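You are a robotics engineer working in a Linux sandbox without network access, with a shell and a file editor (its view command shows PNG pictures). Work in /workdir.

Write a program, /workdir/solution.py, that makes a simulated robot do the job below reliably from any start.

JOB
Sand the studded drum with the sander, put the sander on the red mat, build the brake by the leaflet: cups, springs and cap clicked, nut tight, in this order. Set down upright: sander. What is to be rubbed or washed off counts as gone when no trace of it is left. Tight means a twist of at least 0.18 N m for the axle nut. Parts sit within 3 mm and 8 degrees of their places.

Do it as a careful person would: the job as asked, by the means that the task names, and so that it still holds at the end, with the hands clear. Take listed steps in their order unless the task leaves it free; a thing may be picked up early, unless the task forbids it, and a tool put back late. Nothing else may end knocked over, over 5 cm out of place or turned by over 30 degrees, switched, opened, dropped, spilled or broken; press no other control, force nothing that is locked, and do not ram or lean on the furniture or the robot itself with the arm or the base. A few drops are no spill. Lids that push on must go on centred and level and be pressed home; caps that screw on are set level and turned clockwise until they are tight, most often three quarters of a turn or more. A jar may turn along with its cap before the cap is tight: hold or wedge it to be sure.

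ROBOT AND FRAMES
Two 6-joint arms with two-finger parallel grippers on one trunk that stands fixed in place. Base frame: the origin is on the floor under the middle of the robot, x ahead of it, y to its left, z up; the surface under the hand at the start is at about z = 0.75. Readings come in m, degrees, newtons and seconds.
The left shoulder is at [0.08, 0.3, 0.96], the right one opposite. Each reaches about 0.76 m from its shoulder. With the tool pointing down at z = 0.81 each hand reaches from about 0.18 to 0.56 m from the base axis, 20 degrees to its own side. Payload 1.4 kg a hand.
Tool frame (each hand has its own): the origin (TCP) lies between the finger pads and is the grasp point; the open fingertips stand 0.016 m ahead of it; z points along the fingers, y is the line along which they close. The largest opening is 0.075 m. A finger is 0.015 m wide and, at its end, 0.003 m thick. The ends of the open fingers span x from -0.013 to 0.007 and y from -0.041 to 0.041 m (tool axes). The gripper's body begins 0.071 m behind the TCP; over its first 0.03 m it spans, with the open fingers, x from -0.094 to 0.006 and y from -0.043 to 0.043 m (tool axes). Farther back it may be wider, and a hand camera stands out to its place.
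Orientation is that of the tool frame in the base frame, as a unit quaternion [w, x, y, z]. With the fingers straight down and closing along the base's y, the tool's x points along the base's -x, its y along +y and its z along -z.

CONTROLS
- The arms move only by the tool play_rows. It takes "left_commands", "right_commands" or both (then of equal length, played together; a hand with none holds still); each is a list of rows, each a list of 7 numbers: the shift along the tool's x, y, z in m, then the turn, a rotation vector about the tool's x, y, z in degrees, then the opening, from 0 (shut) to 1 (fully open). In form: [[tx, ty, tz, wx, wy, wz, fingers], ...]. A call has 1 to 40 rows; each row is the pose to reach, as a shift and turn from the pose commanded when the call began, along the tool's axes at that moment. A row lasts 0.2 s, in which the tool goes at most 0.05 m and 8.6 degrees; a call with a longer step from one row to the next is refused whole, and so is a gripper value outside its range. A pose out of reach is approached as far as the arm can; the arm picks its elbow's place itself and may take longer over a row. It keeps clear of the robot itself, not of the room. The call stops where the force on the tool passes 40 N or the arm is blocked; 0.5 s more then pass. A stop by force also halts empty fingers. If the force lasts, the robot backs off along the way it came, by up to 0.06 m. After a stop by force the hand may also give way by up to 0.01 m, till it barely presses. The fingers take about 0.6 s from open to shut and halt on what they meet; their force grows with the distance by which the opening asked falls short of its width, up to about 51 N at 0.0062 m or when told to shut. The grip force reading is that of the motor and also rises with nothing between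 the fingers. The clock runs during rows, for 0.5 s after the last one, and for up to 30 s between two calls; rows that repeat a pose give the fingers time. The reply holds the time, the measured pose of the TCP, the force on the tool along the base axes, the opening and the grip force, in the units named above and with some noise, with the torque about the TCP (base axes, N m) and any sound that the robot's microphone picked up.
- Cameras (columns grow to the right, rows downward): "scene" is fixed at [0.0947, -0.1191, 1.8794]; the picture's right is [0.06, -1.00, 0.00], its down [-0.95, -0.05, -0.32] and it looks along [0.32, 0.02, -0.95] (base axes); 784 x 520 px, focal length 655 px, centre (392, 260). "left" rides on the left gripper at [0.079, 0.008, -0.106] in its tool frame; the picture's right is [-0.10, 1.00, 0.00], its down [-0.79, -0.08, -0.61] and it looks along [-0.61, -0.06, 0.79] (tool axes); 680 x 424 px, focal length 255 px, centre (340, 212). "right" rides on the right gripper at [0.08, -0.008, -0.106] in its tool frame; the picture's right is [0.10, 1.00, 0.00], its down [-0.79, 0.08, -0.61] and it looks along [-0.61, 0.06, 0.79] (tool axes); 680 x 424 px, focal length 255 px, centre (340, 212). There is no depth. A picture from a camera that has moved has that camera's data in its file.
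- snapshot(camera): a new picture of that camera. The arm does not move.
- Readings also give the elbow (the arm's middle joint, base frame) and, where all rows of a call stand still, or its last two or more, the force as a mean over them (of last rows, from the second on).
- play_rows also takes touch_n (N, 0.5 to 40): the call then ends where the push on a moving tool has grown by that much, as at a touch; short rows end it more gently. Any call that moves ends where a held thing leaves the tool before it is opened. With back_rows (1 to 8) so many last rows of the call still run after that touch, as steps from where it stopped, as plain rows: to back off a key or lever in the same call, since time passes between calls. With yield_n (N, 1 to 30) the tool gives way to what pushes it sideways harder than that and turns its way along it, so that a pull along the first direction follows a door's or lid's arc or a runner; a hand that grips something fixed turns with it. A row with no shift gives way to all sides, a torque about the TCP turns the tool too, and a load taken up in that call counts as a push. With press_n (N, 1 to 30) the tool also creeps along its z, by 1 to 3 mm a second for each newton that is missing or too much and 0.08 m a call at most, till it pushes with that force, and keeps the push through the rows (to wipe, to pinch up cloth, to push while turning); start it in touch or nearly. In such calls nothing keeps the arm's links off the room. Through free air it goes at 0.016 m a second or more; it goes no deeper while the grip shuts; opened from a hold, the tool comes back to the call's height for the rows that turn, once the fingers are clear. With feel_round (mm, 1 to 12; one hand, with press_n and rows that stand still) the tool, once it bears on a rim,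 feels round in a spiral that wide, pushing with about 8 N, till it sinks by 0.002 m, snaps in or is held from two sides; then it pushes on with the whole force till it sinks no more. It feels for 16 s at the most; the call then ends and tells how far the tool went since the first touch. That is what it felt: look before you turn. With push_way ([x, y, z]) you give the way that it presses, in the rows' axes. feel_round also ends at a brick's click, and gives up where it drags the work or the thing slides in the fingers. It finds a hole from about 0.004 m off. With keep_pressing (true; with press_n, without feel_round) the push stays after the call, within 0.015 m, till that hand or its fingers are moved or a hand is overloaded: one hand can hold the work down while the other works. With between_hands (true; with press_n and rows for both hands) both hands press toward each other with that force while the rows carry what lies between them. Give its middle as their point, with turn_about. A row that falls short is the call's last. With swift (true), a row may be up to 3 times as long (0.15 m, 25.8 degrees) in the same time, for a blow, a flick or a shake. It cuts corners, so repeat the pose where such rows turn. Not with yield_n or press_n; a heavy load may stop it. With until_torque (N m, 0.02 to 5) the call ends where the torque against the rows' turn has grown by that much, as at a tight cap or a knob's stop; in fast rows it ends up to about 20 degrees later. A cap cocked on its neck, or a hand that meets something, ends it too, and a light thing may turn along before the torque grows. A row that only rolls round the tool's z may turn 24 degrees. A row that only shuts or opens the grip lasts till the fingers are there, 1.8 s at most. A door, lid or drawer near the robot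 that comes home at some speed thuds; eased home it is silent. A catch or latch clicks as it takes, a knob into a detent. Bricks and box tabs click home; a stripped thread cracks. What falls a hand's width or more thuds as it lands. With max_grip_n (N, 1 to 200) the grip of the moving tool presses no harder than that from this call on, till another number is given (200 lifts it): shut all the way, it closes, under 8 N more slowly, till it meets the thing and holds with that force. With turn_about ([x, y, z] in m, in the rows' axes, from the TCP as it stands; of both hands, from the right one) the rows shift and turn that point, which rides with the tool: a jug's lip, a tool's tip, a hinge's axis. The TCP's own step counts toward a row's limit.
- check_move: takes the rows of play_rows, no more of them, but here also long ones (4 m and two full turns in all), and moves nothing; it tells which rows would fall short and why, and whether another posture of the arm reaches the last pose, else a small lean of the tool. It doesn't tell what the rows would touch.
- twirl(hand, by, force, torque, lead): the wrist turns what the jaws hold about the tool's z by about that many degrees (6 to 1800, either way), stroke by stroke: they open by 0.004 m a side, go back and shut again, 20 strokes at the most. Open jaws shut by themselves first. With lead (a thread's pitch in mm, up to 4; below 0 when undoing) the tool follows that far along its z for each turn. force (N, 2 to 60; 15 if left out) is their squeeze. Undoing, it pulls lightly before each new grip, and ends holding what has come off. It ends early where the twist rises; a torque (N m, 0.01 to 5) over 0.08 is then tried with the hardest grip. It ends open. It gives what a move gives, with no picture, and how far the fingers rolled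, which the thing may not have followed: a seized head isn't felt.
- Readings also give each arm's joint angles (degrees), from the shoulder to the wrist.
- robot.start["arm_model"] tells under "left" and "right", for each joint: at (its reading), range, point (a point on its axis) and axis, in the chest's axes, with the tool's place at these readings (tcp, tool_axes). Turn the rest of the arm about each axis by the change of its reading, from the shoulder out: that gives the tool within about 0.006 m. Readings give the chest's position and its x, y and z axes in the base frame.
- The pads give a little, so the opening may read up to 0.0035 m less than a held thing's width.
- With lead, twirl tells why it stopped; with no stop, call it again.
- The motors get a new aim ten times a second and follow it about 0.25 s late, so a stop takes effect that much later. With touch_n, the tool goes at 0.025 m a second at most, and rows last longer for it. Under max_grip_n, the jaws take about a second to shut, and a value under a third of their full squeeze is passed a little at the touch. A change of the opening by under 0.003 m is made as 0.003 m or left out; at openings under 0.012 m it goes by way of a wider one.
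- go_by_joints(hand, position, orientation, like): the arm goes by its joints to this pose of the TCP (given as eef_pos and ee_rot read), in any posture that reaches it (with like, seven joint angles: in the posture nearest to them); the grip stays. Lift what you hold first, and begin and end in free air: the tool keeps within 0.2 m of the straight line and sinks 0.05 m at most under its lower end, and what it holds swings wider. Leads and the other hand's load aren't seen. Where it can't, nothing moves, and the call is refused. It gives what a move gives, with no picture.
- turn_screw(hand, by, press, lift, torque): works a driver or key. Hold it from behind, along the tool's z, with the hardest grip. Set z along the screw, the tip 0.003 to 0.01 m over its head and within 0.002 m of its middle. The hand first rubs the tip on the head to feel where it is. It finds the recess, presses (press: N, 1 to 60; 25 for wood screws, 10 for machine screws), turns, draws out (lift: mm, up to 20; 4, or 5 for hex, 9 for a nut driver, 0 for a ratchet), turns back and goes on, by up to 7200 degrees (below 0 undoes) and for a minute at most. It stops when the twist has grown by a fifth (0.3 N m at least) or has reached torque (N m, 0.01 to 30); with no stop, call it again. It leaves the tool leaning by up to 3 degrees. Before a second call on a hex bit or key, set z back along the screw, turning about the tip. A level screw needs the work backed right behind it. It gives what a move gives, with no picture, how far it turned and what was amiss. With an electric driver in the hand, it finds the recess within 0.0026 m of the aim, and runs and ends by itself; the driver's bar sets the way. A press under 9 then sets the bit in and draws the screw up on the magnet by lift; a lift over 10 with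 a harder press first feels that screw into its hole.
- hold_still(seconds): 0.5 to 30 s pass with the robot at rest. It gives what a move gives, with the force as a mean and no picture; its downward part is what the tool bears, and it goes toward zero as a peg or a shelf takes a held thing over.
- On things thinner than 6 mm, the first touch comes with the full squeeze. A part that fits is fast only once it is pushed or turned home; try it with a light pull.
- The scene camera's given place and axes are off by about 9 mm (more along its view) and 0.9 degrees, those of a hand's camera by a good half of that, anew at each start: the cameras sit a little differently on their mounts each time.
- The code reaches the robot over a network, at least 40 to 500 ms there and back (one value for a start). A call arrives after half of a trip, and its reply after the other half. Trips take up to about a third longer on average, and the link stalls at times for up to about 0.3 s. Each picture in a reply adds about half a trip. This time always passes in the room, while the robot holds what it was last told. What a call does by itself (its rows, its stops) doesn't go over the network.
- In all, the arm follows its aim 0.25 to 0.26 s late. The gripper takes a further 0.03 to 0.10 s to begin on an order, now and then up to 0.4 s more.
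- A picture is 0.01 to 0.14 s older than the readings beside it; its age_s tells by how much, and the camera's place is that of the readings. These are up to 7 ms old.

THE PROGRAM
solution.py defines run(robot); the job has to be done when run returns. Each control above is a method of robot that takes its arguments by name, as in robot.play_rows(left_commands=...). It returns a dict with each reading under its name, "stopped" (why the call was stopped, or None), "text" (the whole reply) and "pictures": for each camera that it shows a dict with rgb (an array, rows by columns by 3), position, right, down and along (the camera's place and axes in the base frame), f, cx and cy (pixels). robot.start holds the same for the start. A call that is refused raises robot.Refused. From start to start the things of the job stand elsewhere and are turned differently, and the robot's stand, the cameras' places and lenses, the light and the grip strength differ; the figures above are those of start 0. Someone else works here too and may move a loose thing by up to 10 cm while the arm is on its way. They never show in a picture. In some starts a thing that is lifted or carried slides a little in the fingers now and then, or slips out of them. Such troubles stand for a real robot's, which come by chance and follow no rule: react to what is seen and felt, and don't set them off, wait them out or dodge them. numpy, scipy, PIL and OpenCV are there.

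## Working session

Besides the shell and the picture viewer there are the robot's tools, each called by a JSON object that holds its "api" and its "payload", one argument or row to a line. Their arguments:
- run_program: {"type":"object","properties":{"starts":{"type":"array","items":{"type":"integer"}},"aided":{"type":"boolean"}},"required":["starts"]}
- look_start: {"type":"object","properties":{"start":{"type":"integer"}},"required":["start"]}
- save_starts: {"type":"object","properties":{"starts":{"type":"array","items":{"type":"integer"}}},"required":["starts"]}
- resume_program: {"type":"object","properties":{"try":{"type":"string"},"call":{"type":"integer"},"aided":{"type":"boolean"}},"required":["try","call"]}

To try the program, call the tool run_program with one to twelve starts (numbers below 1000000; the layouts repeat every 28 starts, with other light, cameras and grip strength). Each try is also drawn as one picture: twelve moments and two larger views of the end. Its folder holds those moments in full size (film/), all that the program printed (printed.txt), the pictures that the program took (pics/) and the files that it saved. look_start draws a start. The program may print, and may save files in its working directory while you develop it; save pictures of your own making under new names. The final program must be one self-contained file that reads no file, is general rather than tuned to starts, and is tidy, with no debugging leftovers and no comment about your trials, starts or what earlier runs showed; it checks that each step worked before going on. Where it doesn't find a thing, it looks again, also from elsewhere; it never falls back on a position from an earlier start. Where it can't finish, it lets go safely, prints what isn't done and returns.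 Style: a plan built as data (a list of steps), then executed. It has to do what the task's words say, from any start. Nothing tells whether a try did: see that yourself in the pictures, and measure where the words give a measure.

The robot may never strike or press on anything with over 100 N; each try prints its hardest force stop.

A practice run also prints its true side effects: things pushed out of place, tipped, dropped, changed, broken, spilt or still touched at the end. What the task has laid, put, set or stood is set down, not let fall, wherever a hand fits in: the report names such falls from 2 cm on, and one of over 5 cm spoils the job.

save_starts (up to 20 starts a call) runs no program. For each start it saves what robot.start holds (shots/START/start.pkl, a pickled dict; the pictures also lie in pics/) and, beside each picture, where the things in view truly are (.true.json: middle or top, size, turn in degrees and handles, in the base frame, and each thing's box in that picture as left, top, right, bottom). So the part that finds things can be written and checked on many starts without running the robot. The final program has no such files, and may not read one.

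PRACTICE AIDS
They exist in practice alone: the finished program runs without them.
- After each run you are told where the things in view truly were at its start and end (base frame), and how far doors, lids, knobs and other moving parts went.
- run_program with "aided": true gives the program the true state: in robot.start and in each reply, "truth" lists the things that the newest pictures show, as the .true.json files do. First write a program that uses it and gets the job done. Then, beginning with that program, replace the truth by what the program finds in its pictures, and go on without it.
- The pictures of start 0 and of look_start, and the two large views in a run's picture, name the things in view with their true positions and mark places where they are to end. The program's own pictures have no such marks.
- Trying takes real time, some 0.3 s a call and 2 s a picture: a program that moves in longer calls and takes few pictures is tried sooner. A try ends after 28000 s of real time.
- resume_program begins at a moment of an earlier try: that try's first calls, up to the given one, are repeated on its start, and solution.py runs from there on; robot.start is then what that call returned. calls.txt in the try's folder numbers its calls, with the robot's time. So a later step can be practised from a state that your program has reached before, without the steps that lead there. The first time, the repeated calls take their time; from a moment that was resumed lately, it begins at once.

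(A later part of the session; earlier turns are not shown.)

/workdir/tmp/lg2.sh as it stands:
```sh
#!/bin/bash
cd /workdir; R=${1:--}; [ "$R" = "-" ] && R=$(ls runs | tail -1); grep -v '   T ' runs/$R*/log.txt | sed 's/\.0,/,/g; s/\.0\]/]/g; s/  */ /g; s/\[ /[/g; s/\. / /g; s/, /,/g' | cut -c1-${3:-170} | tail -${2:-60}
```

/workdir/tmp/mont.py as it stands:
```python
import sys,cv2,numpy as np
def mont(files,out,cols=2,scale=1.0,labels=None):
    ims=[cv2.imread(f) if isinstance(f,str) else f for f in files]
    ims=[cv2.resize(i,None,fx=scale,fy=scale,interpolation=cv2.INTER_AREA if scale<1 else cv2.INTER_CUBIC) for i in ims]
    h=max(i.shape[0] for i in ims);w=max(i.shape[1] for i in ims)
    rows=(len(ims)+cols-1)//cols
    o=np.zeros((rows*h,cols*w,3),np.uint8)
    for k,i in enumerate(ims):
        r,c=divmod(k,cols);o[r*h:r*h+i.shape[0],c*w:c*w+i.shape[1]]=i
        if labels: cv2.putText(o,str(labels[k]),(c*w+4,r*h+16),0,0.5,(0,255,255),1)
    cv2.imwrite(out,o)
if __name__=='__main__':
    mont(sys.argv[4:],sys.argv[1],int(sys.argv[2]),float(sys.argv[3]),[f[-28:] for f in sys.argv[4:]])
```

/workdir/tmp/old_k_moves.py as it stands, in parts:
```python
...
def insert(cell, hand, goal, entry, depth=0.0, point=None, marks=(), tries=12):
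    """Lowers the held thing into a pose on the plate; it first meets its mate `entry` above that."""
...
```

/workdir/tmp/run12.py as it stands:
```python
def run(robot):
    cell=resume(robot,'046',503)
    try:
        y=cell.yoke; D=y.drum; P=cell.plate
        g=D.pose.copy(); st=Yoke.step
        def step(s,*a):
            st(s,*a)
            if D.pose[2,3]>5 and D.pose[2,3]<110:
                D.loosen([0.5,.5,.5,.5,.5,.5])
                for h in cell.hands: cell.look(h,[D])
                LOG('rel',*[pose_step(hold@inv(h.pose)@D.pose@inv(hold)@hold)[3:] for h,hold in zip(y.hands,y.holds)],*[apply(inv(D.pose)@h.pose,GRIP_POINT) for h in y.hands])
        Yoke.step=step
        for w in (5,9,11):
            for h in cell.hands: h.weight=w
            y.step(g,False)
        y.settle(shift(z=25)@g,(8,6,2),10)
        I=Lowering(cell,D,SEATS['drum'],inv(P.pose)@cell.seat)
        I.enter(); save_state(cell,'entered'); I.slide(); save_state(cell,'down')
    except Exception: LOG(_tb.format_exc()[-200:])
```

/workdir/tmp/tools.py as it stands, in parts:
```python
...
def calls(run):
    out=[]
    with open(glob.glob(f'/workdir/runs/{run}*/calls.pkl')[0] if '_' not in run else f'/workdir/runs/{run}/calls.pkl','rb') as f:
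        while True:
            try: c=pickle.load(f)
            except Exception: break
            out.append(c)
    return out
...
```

```bash
cd /workdir && tmp/lg2.sh - 200 | grep -v 'look [lr]' | cut -c1-150 | head -90
```

```text
[2] y [-43.8 -215 -0.3 -0.5 0 56.8] [-43.8 -215.6 0.1 -0.8 0.2 57.1] (5,[0,1,-4],82) (5,[0,1,-4],94) T[502,-142,48]/57/0
[4] y [-43.8 -215 -0.3 -0.5 0 56.8] [-43.9 -215.8 -0.2 -0.8 0.2 56.9] (9,[-1,1,-8],82) (9,[4,0,-9],94) T[502,-142,48]/57/0
[6] y [-43.8 -215 -0.3 -0.5 0 56.8] [-44.2 -215.6 -0.6 -0.5 0.2 56.5] (11,[-1,1,-10],82) (11,[1,-1,-8],94) T[502,-143,48]/57/0
[9] y [-43.8 -215 24.7 -0.5 0 56.8] [-46.7 -216.6 11.6 -0.8 0.9 57.2] (12,[1,0,-15],82) (12,[0,1,-14],93) T[499,-143,59]/57/1
[11] rel [-0.9 0.5 0.2] [-0.6 0.4 0.3] [27 27.2 76.7] [-27.1 -27.7 77 ]
[14] y [-43.8 -215 24.7 -0.5 0 56.8] [-44.9 -216.1 15.5 -0.6 0.4 57.1] (12.6,[0,0,-15],81) (12.5,[1,-1,-13],92) T[501,-143,63]/57/0
[16] rel [-0.9 0.4 0.2] [-0.6 0.4 0.3] [27 27.2 76.7] [-27.2 -27.7 76.9]
[19] y [-43.9 -215 24.7 -0.5 0 56.8] [-42.7 -215.1 18.8 -0.4 -0.2 57.1] (12.9,[1,0,-14],81) (12.9,[2,-1,-14],92) T[503,-143,66]/57/0
[21] rel [-0.8 0.3 0.4] [-0.7 0.4 0.6] [27.3 27.3 76.6] [-27.3 -27.4 76.9]
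[23] y [-42.5 -215.4 40.8 -0.6 -0.2 57.5] [-40.9 -216 31.9 -1.2 -0.4 58 ] (12.9,[1,1,-15],80) (12.9,[0,0,-14],90) T[504,-143,79]/58/1
[25] rel [-1.1 0.5 0.2] [-0.8 0.6 0.7] [27.2 27.3 76.8] [-27.3 -27.5 76.9]
[27] y [-42.5 -215.4 62.7 -0.6 -0.2 57.5] [-39.8 -215.9 56 -0.8 -0.6 57.7] (13.1,[0,0,-14],77) (13.1,[0,0,-14],88) T[505,-144,103]/58/1
[29] rel [-1.2 0.3 0.4] [-0.9 0.6 0.7] [27.1 27.2 76.8] [-27.3 -27.4 76.9]
[31] y [-42.5 -215.4 84.7 -0.6 -0.2 57.5] [-39.8 -215.6 78.2 -0.8 -0.7 57.7] (13.3,[1,0,-15],74) (13.2,[-1,-1,-13],86) T[505,-143,125]/58/1
[33] rel [-1.2 0.4 0.4] [-0.9 0.8 0.9] [27.1 27.2 76.8] [-27.2 -27.3 77 ]
[35] y [-42.6 -215.4 106.6 -0.6 -0.2 57.5] [-39.5 -218 104.1 -1.3 -0.4 58.1] (13.4,[1,0,-14],71) (13.3,[0,-1,-14],81) T[506,-146,151]/57/1
[37] rel [-0.9 0.1 0.7] [-1 0.9 0.4] [26.6 26.5 76.7] [-26 -26.8 77.2]
[39] y [-42.6 -215.4 128.6 -0.6 -0.2 57.5] [-40.3 -213.5 126.4 0 -0.9 59.1] (13.5,[2,-1,-14],66) (13.4,[0,-1,-14],78) T[506,-143,174]/58/1
[41] y [-42.6 -215.4 150.6 -0.6 -0.2 57.5] [-40.3 -215.3 151.9 -1 -0.7 58 ] (13.5,[-1,1,-14],62) (13.4,[1,-1,-12],73) T[505,-143,200]/58/0
[44] y [-42.6 -215.4 172.5 -0.6 -0.2 57.5] [-41.8 -213.6 170.4 -0.3 -0.5 58.3] (13.5,[-3,2,-13],55) (13.4,[0,0,-14],69) T[504,-142,218]/58/0
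[46] y [-37.1 -189.9 170.6 -0.3 -0.5 57.3] [-32.5 -195.4 171.4 -0.9 -0.7 57.8] (13.5,[4,-3,-11],60) (13.4,[2,-4,-12],71) T[513,-124,219]/58/1
[48] y [-32.5 -166.1 170.8 -0.3 -0.4 56.4] [-28.7 -168 173.4 -0.9 -0.9 57.8] (13.5,[6,-2,-11],64) (13.4,[8,-4,-9],74) T[516,-97,221]/58/1
[50] y [-27.8 -142.3 171 -0.2 -0.3 55.5] [-26 -144.9 172.7 -1 -0.3 57.5] (13.4,[3,-2,-12],67) (13.4,[7,-2,-11],75) T[519,-74,220]/58/0
[52] y [-23.1 -118.5 171.2 -0.2 -0.3 54.6] [-21.9 -121.3 172.8 -1.2 -0.2 56.5] (13.4,[4,-1,-11],69) (13.3,[8,-2,-10],76) T[523,-50,220]/57/0
[54] y [-18.5 -94.8 171.4 -0.2 -0.2 53.7] [-16.5 -102 172.9 -2.6 0.4 53.4] (13.4,[2,0,-12],68) (13.3,[6,-1,-11],76) T[528,-29,220]/54/1
[56] y [-13.8 -71 171.6 -0.1 -0.2 52.8] [-13.1 -73.5 171.1 -1.1 0.1 51.2] (13.4,[1,1,-11],68) (13.2,[-5,-4,-13],76) T[532,-2,220]/51/1
[58] y [-9.2 -47.2 171.8 -0.1 -0.1 51.8] [-10.6 -47.3 172.4 -0.9 0.3 50.8] (13.4,[3,0,-12],67) (13.2,[-5,-2,-14],75) T[535,25,220]/50/1
[60] y [-4.5 -23.4 172.1 -0 -0.1 50.9] [-7.9 -21.5 174 -0.9 0.6 49.9] (13.4,[-1,1,-13],66) (13.2,[-8,-4,-15],72) T[538,50,222]/50/1
[63] y [0.2 0.3 172.3 0 -0 50 ] [-2.1 2.1 177.3 -1 0.1 49.2] (13.4,[-3,1,-15],64) (13.1,[-5,-2,-13],69) T[543,74,226]/49/0
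[66] y [0.2 0.3 172.3 0 -0 50 ] [-1.5 4 178.5 -0.2 -0.3 49.1] (13.3,[-5,2,-15],62) (13,[0,0,-10],69) T[543,75,227]/49/1
[69] look s drum:0.77/65 f0.77 s2.3 
[72] y [0.2 0.3 172.3 0 -0 50 ] [-1.8 2.9 178 0.4 -0.3 49.7] (12.9,[-3,1,-13],62) (12.7,[-5,-2,-13],68) T[543,73,226]/50/1
[75] y [0.2 0.3 172.3 0 -0 50 ] [-2 2.2 177.8 0.6 -0.1 49.9] (12.7,[-4,2,-12],62) (12.4,[-6,-2,-13],68) T[543,72,226]/50/1
[78] y [0.2 0.3 172.3 0 -0 50 ] [-2 1.8 178 0.6 0.2 50.2] (12.5,[-1,1,-14],62) (12.2,[-5,0,-12],66) T[543,72,226]/50/1
[81] y [0.2 0.3 172.3 0 -0 50 ] [-1.7 1.6 177.9 0.5 0.2 50.3] (12.2,[-2,0,-14],62) (12,[0,0,-9],66) T[543,72,226]/50/1
[84] y [0.2 0.3 172.3 0 -0 50 ] [-1.1 1.3 177.7 0.3 0.1 50.1] (12,[-2,0,-13],62) (11.8,[-1,-1,-11],66) T[544,72,226]/50/1
[87] y [0.2 0.3 172.3 0 -0 50 ] [-0.6 1.6 177.3 0.7 -0.1 49.9] (11.8,[1,0,-10],62) (11.6,[-1,0,-10],66) T[544,71,225]/50/1
[89] y [-0.2 1 153.8 0.4 -0 49.9] [5.7 1.5 161.9 0.6 -1.2 50 ] (11.8,[3,-1,-12],66) (11.6,[5,2,-8],69) T[550,71,210]/50/1
[92] y [0.2 0.3 130.3 0 -0 50 ] [5 0.3 135.6 0.3 -0.7 50.6] (11.6,[2,-1,-12],73) (11.4,[2,0,-9],73) T[550,71,184]/50/0
[95] look s drum:0.71/60 f0.71 s1.9 
[98] y [0.2 0.3 130.3 0 -0 50 ] [0 -1.9 130.4 -0.7 0.9 49.5] (11.2,[3,-1,-11],74) (11.1,[3,1,-11],74) T[546,69,178]/50/1
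[101] y [0.2 0.3 130.3 0 -0 50 ] [-1.1 -0.1 128.3 -0 0.9 49.8] (11.3,[2,0,-12],74) (11.1,[4,2,-10],75) T[545,71,176]/50/1
[104] y [0.2 0.3 103.4 0 -0 50 ] [-1.2 -0.8 109.8 0.6 0.1 49.6] (11.3,[2,0,-12],79) (11.1,[-1,0,-9],79) T[544,69,158]/50/0
[106] rel [-0.9 0.5 -1 ] [-0.6 1.3 -0.4] [26.4 26.2 77.1] [-27.3 -27.4 78.5]
[109] look s drum:0.73/58 f0.73 s1.5 
[112] y [0.2 0.3 103.4 0 -0 50 ] [-2.2 -0.1 106.2 0.6 0.4 49.7] (10.9,[2,-1,-12],79) (10.7,[0,0,-10],79) T[544,69,155]/50/1
[114] rel [-0.8 0.6 -0.6] [-0.6 1.3 -0.4] [26.4 25.9 77.2] [-27.5 -27.4 78.6]
[117] y [0.1 0.3 103.4 0 -0 50 ] [-1.7 0.3 104.8 -0.1 0.5 49.5] (10.7,[1,-1,-11],80) (10.6,[-1,-1,-10],79) T[544,69,153]/50/0
[119] rel [-1.1 0.8 -0.8] [-0.7 1.3 -0.5] [26.3 25.7 77.3] [-27.8 -27.4 78.7]
[122] y [0.1 0.3 103.4 0 -0 50 ] [-2.1 0.4 104 0.1 0.5 49.8] (10.7,[1,-1,-13],80) (10.6,[-2,0,-9],79) T[543,70,152]/50/0
[124] rel [-1 0.6 -0.7] [-0.7 1.3 -0.4] [26.2 25.5 77.1] [-27.5 -27.2 78.6]
[127] y [0.1 0.3 103.4 0 -0 50 ] [-2.1 -0.1 103.8 -0.1 0.5 50.3] (10.7,[0,0,-11],80) (10.5,[-3,1,-10],79) T[543,70,152]/50/0
[129] rel [-1.1 0.6 -0.5] [-0.7 1.3 -0.2] [26.4 25.7 77.1] [-27.1 -27 78.8]
[132] y [0.1 0.3 103.4 0 -0 50 ] [-2.1 -0.1 103.2 0.1 0.4 50.1] (10.7,[-1,0,-12],80) (10.5,[-2,0,-11],79) T[543,70,151]/50/0
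[134] rel [-1 0.6 -0.4] [-0.7 1.2 -0.1] [26.6 25.8 77.1] [-27.3 -27 78.8]
[137] y [0.1 0.3 103.4 0 -0 50 ] [-1.7 -0.1 103.4 -0 0.4 50.2] (10.7,[-1,0,-11],80) (10.5,[-4,0,-11],79) T[543,70,151]/50/0
[139] rel [-1 0.7 -0.4] [-0.7 1.2 -0.2] [26.6 25.8 77.1] [-27.3 -27 78.8]
[142] y [0.2 0.3 90.4 0 -0 50 ] [0.9 2 90.3 0.7 -0.4 50.9] (10.7,[-1,0,-12],82) (10.5,[-1,0,-9],79) T[546,72,139]/50/0
[144] rel [-0.7 0.6 -0.4] [-0.3 0.6 0.1] [26.6 26.1 77.1] [-27.4 -27.4 78.7]
[147] look s drum:0.69/60 f0.69 s1.7 
[150] y [0.2 0.3 88.9 0 -0 50 ] [0.8 1.1 89.7 -0.2 0.1 50.8] (10.6,[1,0,-11],82) (10.5,[1,1,-11],80) T[546,72,138]/50/0
[152] rel [-1 0.9 -0.2] [-0.5 1.1 0.2] [26.4 26 77.1] [-27 -27.2 78.8]
[155] y [0.2 0.3 88.9 0 -0 50 ] [1.4 0.4 89 -0.3 -0 50.5] (10.6,[1,0,-11],83) (10.4,[0,0,-10],80) T[546,71,137]/50/0
[157] rel [-0.9 0.9 -0.3] [-0.5 0.9 0 ] [26.3 25.9 77.1] [-27 -27.1 78.9]
[160] y [0.2 0.3 88.9 0 -0 50 ] [1 0.6 88.5 -0.1 -0.1 50.5] (10.6,[1,-1,-11],83) (10.4,[2,1,-11],80) T[546,71,136]/50/0
[162] rel [-0.8 0.8 -0.3] [-0.5 0.8 0 ] [26.4 25.8 77.1] [-27 -27.2 78.9]
[165] y [0.2 0.3 80.5 0 -0 50 ] [-1.8 -1 77.4 0.1 0.3 50.1] (10.6,[1,0,-10],84) (10.4,[0,2,-10],81) T[544,69,125]/50/0
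[167] rel [-0.8 0.6 -0.2] [-0.3 0.5 0.2] [26.5 25.9 77.1] [-27.3 -27.3 78.8]
[167] saved entered 670
[170] y [-0.8 -0.4 65.5 0 -0 50 ] [-1.8 1.3 64.1 0.9 -0.4 50.4] (10.6,[2,0,-10],87) (10.4,[0,0,-9],83) T[543,71,112]/50/0
[172] rel [-0.7 0.4 -0.2] [-0.1 0.4 0.2] [26.4 25.9 77.1] [-27.2 -27.3 78.8]
[175] y [-1 0.4 52.2 0 -0 50 ] [-0.4 0.4 52.3 -0.1 -0.2 49.4] (10.6,[1,-2,-10],88) (10.4,[-2,-1,-7],84) T[545,70,101]/50/0
[177] rel [-0.7 0.6 -0.4] [-0.2 0.6 -0.1] [26.5 25.9 77.1] [-27.4 -27.2 78.8]
[180] y [-0.3 0.3 40.3 0 -0 50 ] [-0.9 0.1 42.3 -0.1 0.1 50 ] (10.6,[-1,0,-7],89) (10.4,[-2,-1,-7],85) T[545,70,91]/50/0
[182] rel [-0.6 0.6 0.1] [-0.4 1.1 0.1] [26.4 25.5 77.2] [-26.8 -26.6 79 ]
[185] y [-0.5 0.1 39.4 0 -0 50 ] [-0.6 -0.7 42.2 -0.2 0.2 50.4] (10.6,[0,1,-7],89) (10.4,[-2,0,-7],85) T[545,70,91]/50/0
[187] rel [-0.5 0.7 0.2] [-0.3 1.1 0.3] [26.5 25.7 77.2] [-26.8 -26.6 79.1]
[190] y [-0.3 -0.2 39.4 0 -0 50 ] [-1 -0.4 42.3 0.1 0.2 50.4] (10.6,[0,0,-6],89) (10.4,[-1,0,-5],85) T[545,70,91]/50/0
[192] rel [-0.4 0.7 0.3] [-0.4 1.3 0.3] [26.3 25.3 77.4] [-26.7 -26.5 79 ]
[195] look s drum:0.76/65 f0.76 s1.1 
[195] saved down 698
```

```bash
cd /workdir && ls runs | tail -3 && ls runs/047_start24 | head -20 && sed -n '/^class Yoke/,$p' src/n_drum.py && python - <<'E'
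import sys; sys.path.insert(0,'/workdir/tmp')
from tools import *
C=[c for c in calls('047') if c[0] not in('overlay','start') and 'truth' in c[2]]
print([t for t in C[-1][2]['truth'] if 'drum' in t['name'] or 'leaflet' in t['name']])
E
```

```text
045_start24
046_start24
047_start24
calls.pkl
calls.txt
film
film.png
log.txt
pics
printed.txt
solution.py
state_670.pkl
state_698.pkl
class Yoke:
    """Both hands as one holder of the drum."""

    def __init__(self, cell, drum):
        self.cell, self.drum, self.hands, self.trim = cell, drum, cell.hands, np.zeros(6)
        self.holds = [inv(drum.pose) @ hand.pose for hand in cell.hands]

    def frame(self, x):
        poses, motions = zip(*(hand.frame(x) for hand in self.hands))
        points = [apply(pose, GRIP_POINT) for pose in poses]
        moves = [motion[:3].T + np.cross(np.radians(motion[3:].T), point) for motion, point in zip(motions, points)]
        middle, span = (points[0] + points[1]) / 2, points[0] - points[1]
        axis, up = unit(span), unit(np.cross(span, poses[1][:3, 1] - poses[0][:3, 1]))
        pose = shift(*middle)
        pose[:3, :3] = np.c_[axis, np.cross(up, axis), up]
        spin = (np.degrees(np.cross(span, moves[0] - moves[1])) / (span @ span)
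                + np.outer(axis @ (motions[0][3:] + motions[1][3:]), axis) / 2)
        return pose, np.c_[(moves[0] + moves[1]) / 2 - np.cross(np.radians(spin), middle), spin].T

    def step(self, goal, calm=True):
        """The hands, in turn, take the aims that bring the drum to a pose; calm: it is left to come to rest."""
        middle = shift(*apply(goal, [0, 0, STUD_GRIP]))
        command, now = middle @ step_pose(self.trim) @ inv(middle) @ goal, self.drum.pose
        for hand, hold in zip(self.hands, self.holds):
            way, target = hand.joints_for(goal @ hold) - hand.joints_for(now @ hold), hand.joints_for(command @ hold)
            hand.ahead = np.clip(0.4 * hand.ahead + 2 * way, -FRICTION, FRICTION)
            trouble = hand.jump(target + hand.ahead - hand.burden(target) / STIFFNESS)
            self.cell.other(hand).read(hand.reply)
            if trouble or hand.opening < STUD_WIDTH / 2:
                raise Failed(f"the {hand.side} hand lost the drum")
        if calm:
            reply = self.cell.robot.hold_still(seconds=0.5)
            for hand in self.hands:
                hand.read(reply)
        LOG("y", *[p.round(1) for p in [pose_step(inv(self.cell.plate.pose) @ x) for x in (goal, self.drum.pose)]], *[(round(float(h.weight), 1), h.force.round().astype(int).tolist(), int(h.joints[2])) for h in self.hands], TT(self.drum))

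    def learn(self, goal, gain=0.5):
        """Corrects the hands' shares of the weight, and the trim, by how far the drum hangs from a pose."""
        middle, pose = shift(*apply(goal, [0, 0, STUD_GRIP])), self.drum.pose
        miss = pose_step(inv(middle) @ goal @ inv(pose) @ middle)
        self.trim = np.clip(self.trim + gain * miss * [1, 1, 0, 1, 1, 0], -TRIM_RANGE, TRIM_RANGE)
        for hand, hold in zip(self.hands, self.holds):
            low = apply(goal @ hold, GRIP_POINT)[2] - apply(pose @ hold, GRIP_POINT)[2]
            hand.weight = min(hand.weight + np.clip(0.08 * gain * low, -1.5, 1.5), PAYLOAD)

    def go(self, goal, pace=25.0):
        start = self.drum.pose
        count = int(np.ceil(row_count(start, goal, pace)))
        for k in range(1, count + 1):
            pose = between(start, goal, k / count)
            self.step(pose, k == count)
            self.learn(pose, 0.25)

    def settle(self, goal, tolerance, tries):
        """Tolerances: sideways at the drum's bore, in height, and of its tilt. Tells whether they were met."""
        for attempt in range(tries + 1):
            miss = pose_step(inv(goal @ shift(z=BORE_FOOT)) @ self.drum.pose @ shift(z=BORE_FOOT))
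            met = np.less([np.hypot(*miss[:2]), abs(miss[2]), np.hypot(*miss[3:5])], tolerance).all()
            if met or attempt == tries:
                return met
            self.learn(goal)
            self.step(goal)

    def look(self):
        self.drum.loosen([0.3, 0.3, 0.3, 0.3, 0.5, 0.3])
        for camera in *self.hands, self.cell.watcher:
            self.cell.look(camera, [self.drum])


class Lowering(Insertion):
    """The insertion of the drum, which hangs in the yoke."""

    def at(self, height, aside=(0, 0)):
        return self.cell.plate.pose @ shift(*aside, height) @ self.goal

    def look(self):
        self.hand.look()

    def hover(self, height, aside, tolerance, tries):
        self.hand.settle(self.at(height, aside), (*tolerance, 1.0), tries)

    def approach(self):
        yoke, top = self.hand, CARRY_HEIGHT - DRUM_FOOT
        yoke.go(shift(z=CARRY_HEIGHT - self.thing.pose[2, 3]) @ self.thing.pose)
        yoke.settle(shift(z=CARRY_HEIGHT - self.thing.pose[2, 3]) @ self.thing.pose, (10, 6, 3), 4)
        yoke.go(self.at(top))
        for height, tolerance in ((top, 5), (top - 42, 3), (self.seat.entry + 18, 1.5)):
            yoke.go(self.at(height))
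            self.look()
            self.hover(height, (0, 0), (tolerance, 4), 6)
        return np.eye(2) / 2.5

    def rise(self, height, aside):
        for hand in self.cell.hands:
            hand.push = np.zeros(3)
        self.hand.step(self.at(height, aside))

    def sink(self, aside, force=3.0, step=8.0):
        before = self.off[2]
        for hand in self.cell.hands:
            hand.push = -(force - 2) / 2 * UP
        self.hand.step(self.at(max(before - step, -2), aside))
        return before - self.off[2]


def take_drum(cell, drum, place, grasps):
    drum.base = drum.base @ inv(drum.pose) @ place
    for hand, grasp in zip(cell.hands, grasps):
        cell.travel(hand, backed(drum.pose @ grasp, 45), 40)
        if not cell.look(hand, [drum], 24):
            raise Failed("the drum is not where it was")
        hand.go(backed(drum.pose @ grasp, 26), 12, STUD_WIDTH + 10)
        cell.look(hand, [drum])
        hand.settle(backed(drum.pose @ grasp, 24), GRIP_POINT, (1.5, 3), 4)
        hand.go(drum.pose @ grasp, 6)
        hand.settle(drum.pose @ grasp, GRIP_POINT, (1.5, 1.2))
        hand.play([hand.aim], 0)
        LOG("stud", pose_step(inv(drum.pose @ grasp) @ hand.pose), hand.opening)
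        hand.stays, hand.bears = True, GRIP_POINT
        if not -5 < hand.opening - STUD_WIDTH < 3:
            raise Failed("a stud of the drum is not in the hand")
    yoke = Yoke(cell, drum)
    cell.hands[0].read(cell.hands[1].reply)
    drum.put(inv(yoke.frame(cell.belief.mean)[0]) @ drum.pose, [1, 1, 1, 0.5, 1, 1], yoke)
    yoke.look()
    return yoke
[{'name': 'studded drum', 'centre': [0.545, 0.07, 0.841], 'size': [0.189, 0.189, 0.096], 'yaw': 50.0, 'tilt': 0, 'foot_top_z': [0.793, 0.889]}, {'name': 'brake leaflet', 'centre': [0.834, 0.068, 0.883], 'size': [0.42, 0.193, 0.265], 'yaw': -96.0, 'tilt': 0, 'foot_top_z': [0.75, 1.015]}]
```

```bash
cd /workdir; wc -l src/*.py tmp/harness.py tmp/fitp.py tmp/run12.py; cat src/a_base.py src/b_shape.py
```

```text
   124 src/a_base.py
   137 src/b_shape.py
   145 src/c_fit.py
    71 src/d_kin.py
    41 src/dev0.py
    25 src/dev1.py
   132 src/e_belief.py
    66 src/f_parts.py
   255 src/g_hand.py
   156 src/h_room.py
   102 src/i_kinds.py
   104 src/j_cell.py
   127 src/k_route.py
   240 src/l_moves.py
    79 src/m_sand.py
   233 src/n_drum.py
    93 tmp/harness.py
    20 tmp/fitp.py
    19 tmp/run12.py
  2169 total
import functools
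import itertools
from dataclasses import dataclass, replace

import cv2
import numpy as np
from scipy import ndimage
from scipy.optimize import least_squares, linear_sum_assignment
from scipy.spatial import Delaunay, cKDTree
from scipy.spatial.transform import Rotation

# ---------------------------------------------------------------------------------------------
# Poses. Lengths are in mm, angles in degrees; z = 0 is the bench top.
# ---------------------------------------------------------------------------------------------

BENCH = np.array([0.0, 0.0, 750.0])
UP = np.array([0.0, 0.0, 1.0])


def unit(v):
    v = np.asarray(v, float)
    return v / np.maximum(np.linalg.norm(v, axis=-1, keepdims=True), 1e-12)


def shift(x=0.0, y=0.0, z=0.0):
    pose = np.eye(4)
    pose[:3, 3] = x, y, z
    return pose


def turn(rotvec):
    pose = np.eye(4)
    pose[:3, :3] = Rotation.from_rotvec(rotvec, degrees=True).as_matrix()
    return pose


def _axis_turn(i, j, angle):
    angle = np.radians(angle)
    pose = np.zeros(angle.shape + (4, 4)) + np.eye(4)
    pose[..., i, i] = pose[..., j, j] = np.cos(angle)
    pose[..., j, i] = np.sin(angle)
    pose[..., i, j] = -pose[..., j, i]
    return pose


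def rx(angle):
    return _axis_turn(1, 2, angle)


def ry(angle):
    return _axis_turn(2, 0, angle)


def rz(angle):
    return _axis_turn(0, 1, angle)


def inv(pose):
    out = np.eye(4)
    out[:3, :3] = pose[:3, :3].T
    out[:3, 3] = -pose[:3, :3].T @ pose[:3, 3]
    return out


def apply(pose, points):
    """Points moved by a pose, or one list of points by each of many poses."""
    place = pose[:3, 3] if pose.ndim == 2 else pose[..., None, :3, 3]
    return np.asarray(points, float) @ np.swapaxes(pose[..., :3, :3], -1, -2) + place


def step_pose(step):
    """The pose made of a shift (first three numbers) and a rotation vector (last three)."""
    pose = turn(step[3:])
    pose[:3, 3] = step[:3]
    return pose


def pose_step(pose):
    return np.r_[pose[:3, 3], Rotation.from_matrix(pose[:3, :3]).as_rotvec(degrees=True)]


def adjoint(pose):
    """Maps a small step of a frame, in its own axes, to the same motion in the outer axes."""
    out = np.zeros((6, 6))
    out[:3, :3] = out[3:, 3:] = pose[:3, :3]
    out[:3, 3:] = np.radians(np.cross(pose[:3, 3], pose[:3, :3].T).T)
    return out


def angle_of(x, y):
    return np.degrees(np.arctan2(y, x))


def heading(v):
    return float(angle_of(v[0], v[1]))


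def wrap(angle, period=360.0):
    return (angle + period / 2) % period - period / 2


def lean(pose):
    """The angle between a pose's z and the vertical."""
    return float(np.degrees(np.arccos(np.clip(pose[2, 2], -1, 1))))


def along(start, end):
    """A pose at one point whose z points at another."""
    way = unit(np.subtract(end, start))
    return shift(*start) @ rz(heading(way)) @ ry(np.degrees(np.arccos(way[2])))


def arc(radius, first, last, count, centre=(0.0, 0.0)):
    angles = np.radians(np.linspace(first, last, count))
    return np.c_[np.cos(angles), np.sin(angles)] * radius + centre


def ring(radius, count=16, centre=(0.0, 0.0)):
    return arc(radius, 0, 360, count + 1, centre)[:-1]


def box(x0, x1, y0, y1):
    return np.array([[x0, y0], [x1, y0], [x1, y1], [x0, y1]], float)


# ---------------------------------------------------------------------------------------------
# Shapes: triangles that hide things, and sampled edges that can be matched to a picture.
# ---------------------------------------------------------------------------------------------


GREY = (-0.8, -0.4, 1.2)
BLACK = (-0.8, -0.4, 0.8)
OLIVE = (-1.8, 2.1, -0.2)
GOLD = (-0.8, 1.8, -1.0)
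BRASS = (-0.7, 1.4, -0.3)
STEEL = (-1.0, 0.3, 1.0)
RED = (0.7, -0.9, 0.1)
YELLOW = (0.2, 0.7, -0.9)
RUST = (0.8, 0.0, -1.0)
CREAM = (0.1, 0.4, 0.0)
PALE = (0.3, 0.3, -0.1)


@dataclass
class Shape:
    faces: np.ndarray     # triangles
    points: np.ndarray    # samples on the edges
    tangents: np.ndarray
    normals: np.ndarray   # of the two faces that meet at each sample
    marks: np.ndarray     # matched 0: never, 1: as an outline, 2: also as a crease, 3: as the edge of a bright top
    cues: np.ndarray      # the mix of red, green and blue that is higher inside the outline

    def __add__(self, other):
        return Shape(*(np.concatenate(pair) for pair in zip(vars(self).values(), vars(other).values())))

    def placed(self, pose):
        spin = pose[:3, :3].T
        return Shape(apply(pose, self.faces), apply(pose, self.points), self.tangents @ spin,
                     self.normals @ spin, self.marks, self.cues)

    def edges(self, eye):
        """Which samples are on an edge that shows from the eye, if nothing hides them."""
        facing = np.einsum("nkj,nj->nk", self.normals, eye - self.points) > 0
        return np.flatnonzero(np.where(self.marks >= 2, facing.any(1), facing[:, 0] != facing[:, 1]))


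def build_shape(faces, edges, cue, spacing):
    """edges: rows of (start, end, normal, normal, mark)."""
    points, tangents, normals, marks = [], [], [], []
    for start, end, first, second, mark in edges:
        if mark:
            count = max(1, round(np.linalg.norm(end - start) / spacing))
            points += list(start + np.outer((np.arange(count) + 0.5) / count, end - start))
            tangents += [end - start] * count
            normals += [[first, second]] * count
            marks += [mark] * count
    return Shape(np.reshape(faces, (-1, 3, 3)), np.reshape(points, (-1, 3)), unit(np.reshape(tangents, (-1, 3))),
                 np.reshape(normals, (-1, 2, 3)), np.array(marks), np.tile(cue, (len(marks), 1)))


def lathe(profile, cue, count=48, spacing=2.0):
    """A turned body. profile: (radius, height, mark) with the material on the left of the way."""
    plan = np.array([p[:2] for p in profile], float)
    marks = [p[2] for p in profile]
    along = unit(np.diff(plan, axis=0))
    outward = np.c_[along[:, 1], -along[:, 0]]

    def spun(rows, angles):
        return np.stack(np.broadcast_arrays(np.outer(rows[:, 0], np.cos(angles)),
                                            np.outer(rows[:, 0], np.sin(angles)), rows[:, 1:]), -1)

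    angles = np.linspace(0, 2 * np.pi, count + 1)
    grid = spun(plan, angles)
    normal = spun(outward, angles + np.pi / count)
    edges = []
    for i, j in itertools.product(range(len(plan)), range(count)):
        if plan[i, 0] > 0:
            edges.append((grid[i, j], grid[i, j + 1], normal[max(i - 1, 0), j],
                          normal[min(i, len(along) - 1), j], marks[i]))
        if i < len(along) and along[i, 1] > 0.3 and abs(plan[i + 1, 1] - plan[i, 1]) > 1.5:
            edges.append((grid[i, j], grid[i + 1, j], normal[i, j - 1 if j else count - 1], normal[i, j], 1))
    coarse = grid[:, ::count // (12 if plan[:, 0].max() < 15 else 24)]
    a, b, c, d = coarse[:-1, :-1], coarse[:-1, 1:], coarse[1:, 1:], coarse[1:, :-1]
    return build_shape(np.stack([np.stack([a, b, c], -2), np.stack([a, c, d], -2)]), edges, cue, spacing)


def prism(outline, low, high, cue, holes=(), marks=(2, 2), spacing=2.0):
    """An upright prism over a counter-clockwise outline; marks: of its lower and upper edges."""
    outline = np.asarray(outline, float)
    faces, edges = [], []
    for loop in [outline] + [np.asarray(hole, float)[::-1] for hole in holes]:
        below, above = (np.c_[loop, np.full(len(loop), z)] for z in (low, high))
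        sides = np.cross(unit(np.roll(below, -1, 0) - below), UP)
        for j in range(len(loop)):
            k = (j + 1) % len(loop)
            sharp = sides[j] @ sides[j - 1] < 0.7
            edges += [(below[j], below[k], sides[j], -UP, marks[0]), (above[j], above[k], sides[j], UP, marks[1]),
                      (below[j], above[j], sides[j], sides[j - 1], (2 if sharp else 1) * (high - low > 4))]
            faces += [[below[j], below[k], above[k]], [below[j], above[k], above[j]]]
    for corners in outline[Delaunay(outline).simplices]:
        if cv2.pointPolygonTest(outline.astype(np.float32), tuple(corners.mean(0)), False) > 0:
            faces += [np.c_[corners, np.full(3, high)], np.c_[corners[::-1], np.full(3, low)]]
    return build_shape(faces, edges, cue, spacing)


def loft(sections, cue, marks=(1, 1, 1, 1), ends=(1, 1), spacing=2.0):
    """A body through counter-clockwise sections, lowest first; marks: of the edges along it."""
    grid = np.asarray(sections, float)
    a, b, c, d = grid[:-1], np.roll(grid[:-1], -1, 1), np.roll(grid[1:], -1, 1), grid[1:]
    normal = unit(np.cross(c - a, d - b))
    caps = [unit(np.cross(end[1] - end[0], end[2] - end[1])) for end in (grid[0, ::-1], grid[-1])]
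    faces = list(np.stack([np.stack([a, b, c], -2), np.stack([a, c, d], -2)]).reshape(-1, 3, 3))
    edges = []
    for j in range(grid.shape[1]):
        edges += [(a[i, j], d[i, j], normal[i, j], normal[i, j - 1], marks[j]) for i in range(len(a))]
        edges += [(a[0, j], b[0, j], normal[0, j], caps[0], ends[0]),
                  (d[-1, j], c[-1, j], normal[-1, j], caps[1], ends[1])]
        if j >= 2:
            faces += [grid[0, [0, j, j - 1]], grid[-1, [0, j - 1, j]]]
    return build_shape(faces, edges, cue, spacing)



def rod(start, end, radius, cue):
    length = np.linalg.norm(np.subtract(end, start))
    return lathe([(0, 0, 0), (radius, 0, 0), (radius, length, 0), (0, length, 0)], cue, 24, 1.5).placed(along(start, end))


def pin(radius, low, high, bevel, cue):
    return lathe([(0, low, 0), (radius, low, 1), (radius, high - bevel, 1), (radius - bevel, high, 1), (0, high, 0)],
                 cue, 24, 1.2)


def unmatched(shape):
    """The shape as something that only hides and stands in the way."""
    return Shape(shape.faces, *(values[:0] for values in list(vars(shape).values())[1:]))


def joined(*shapes):
    return functools.reduce(Shape.__add__, shapes)
```

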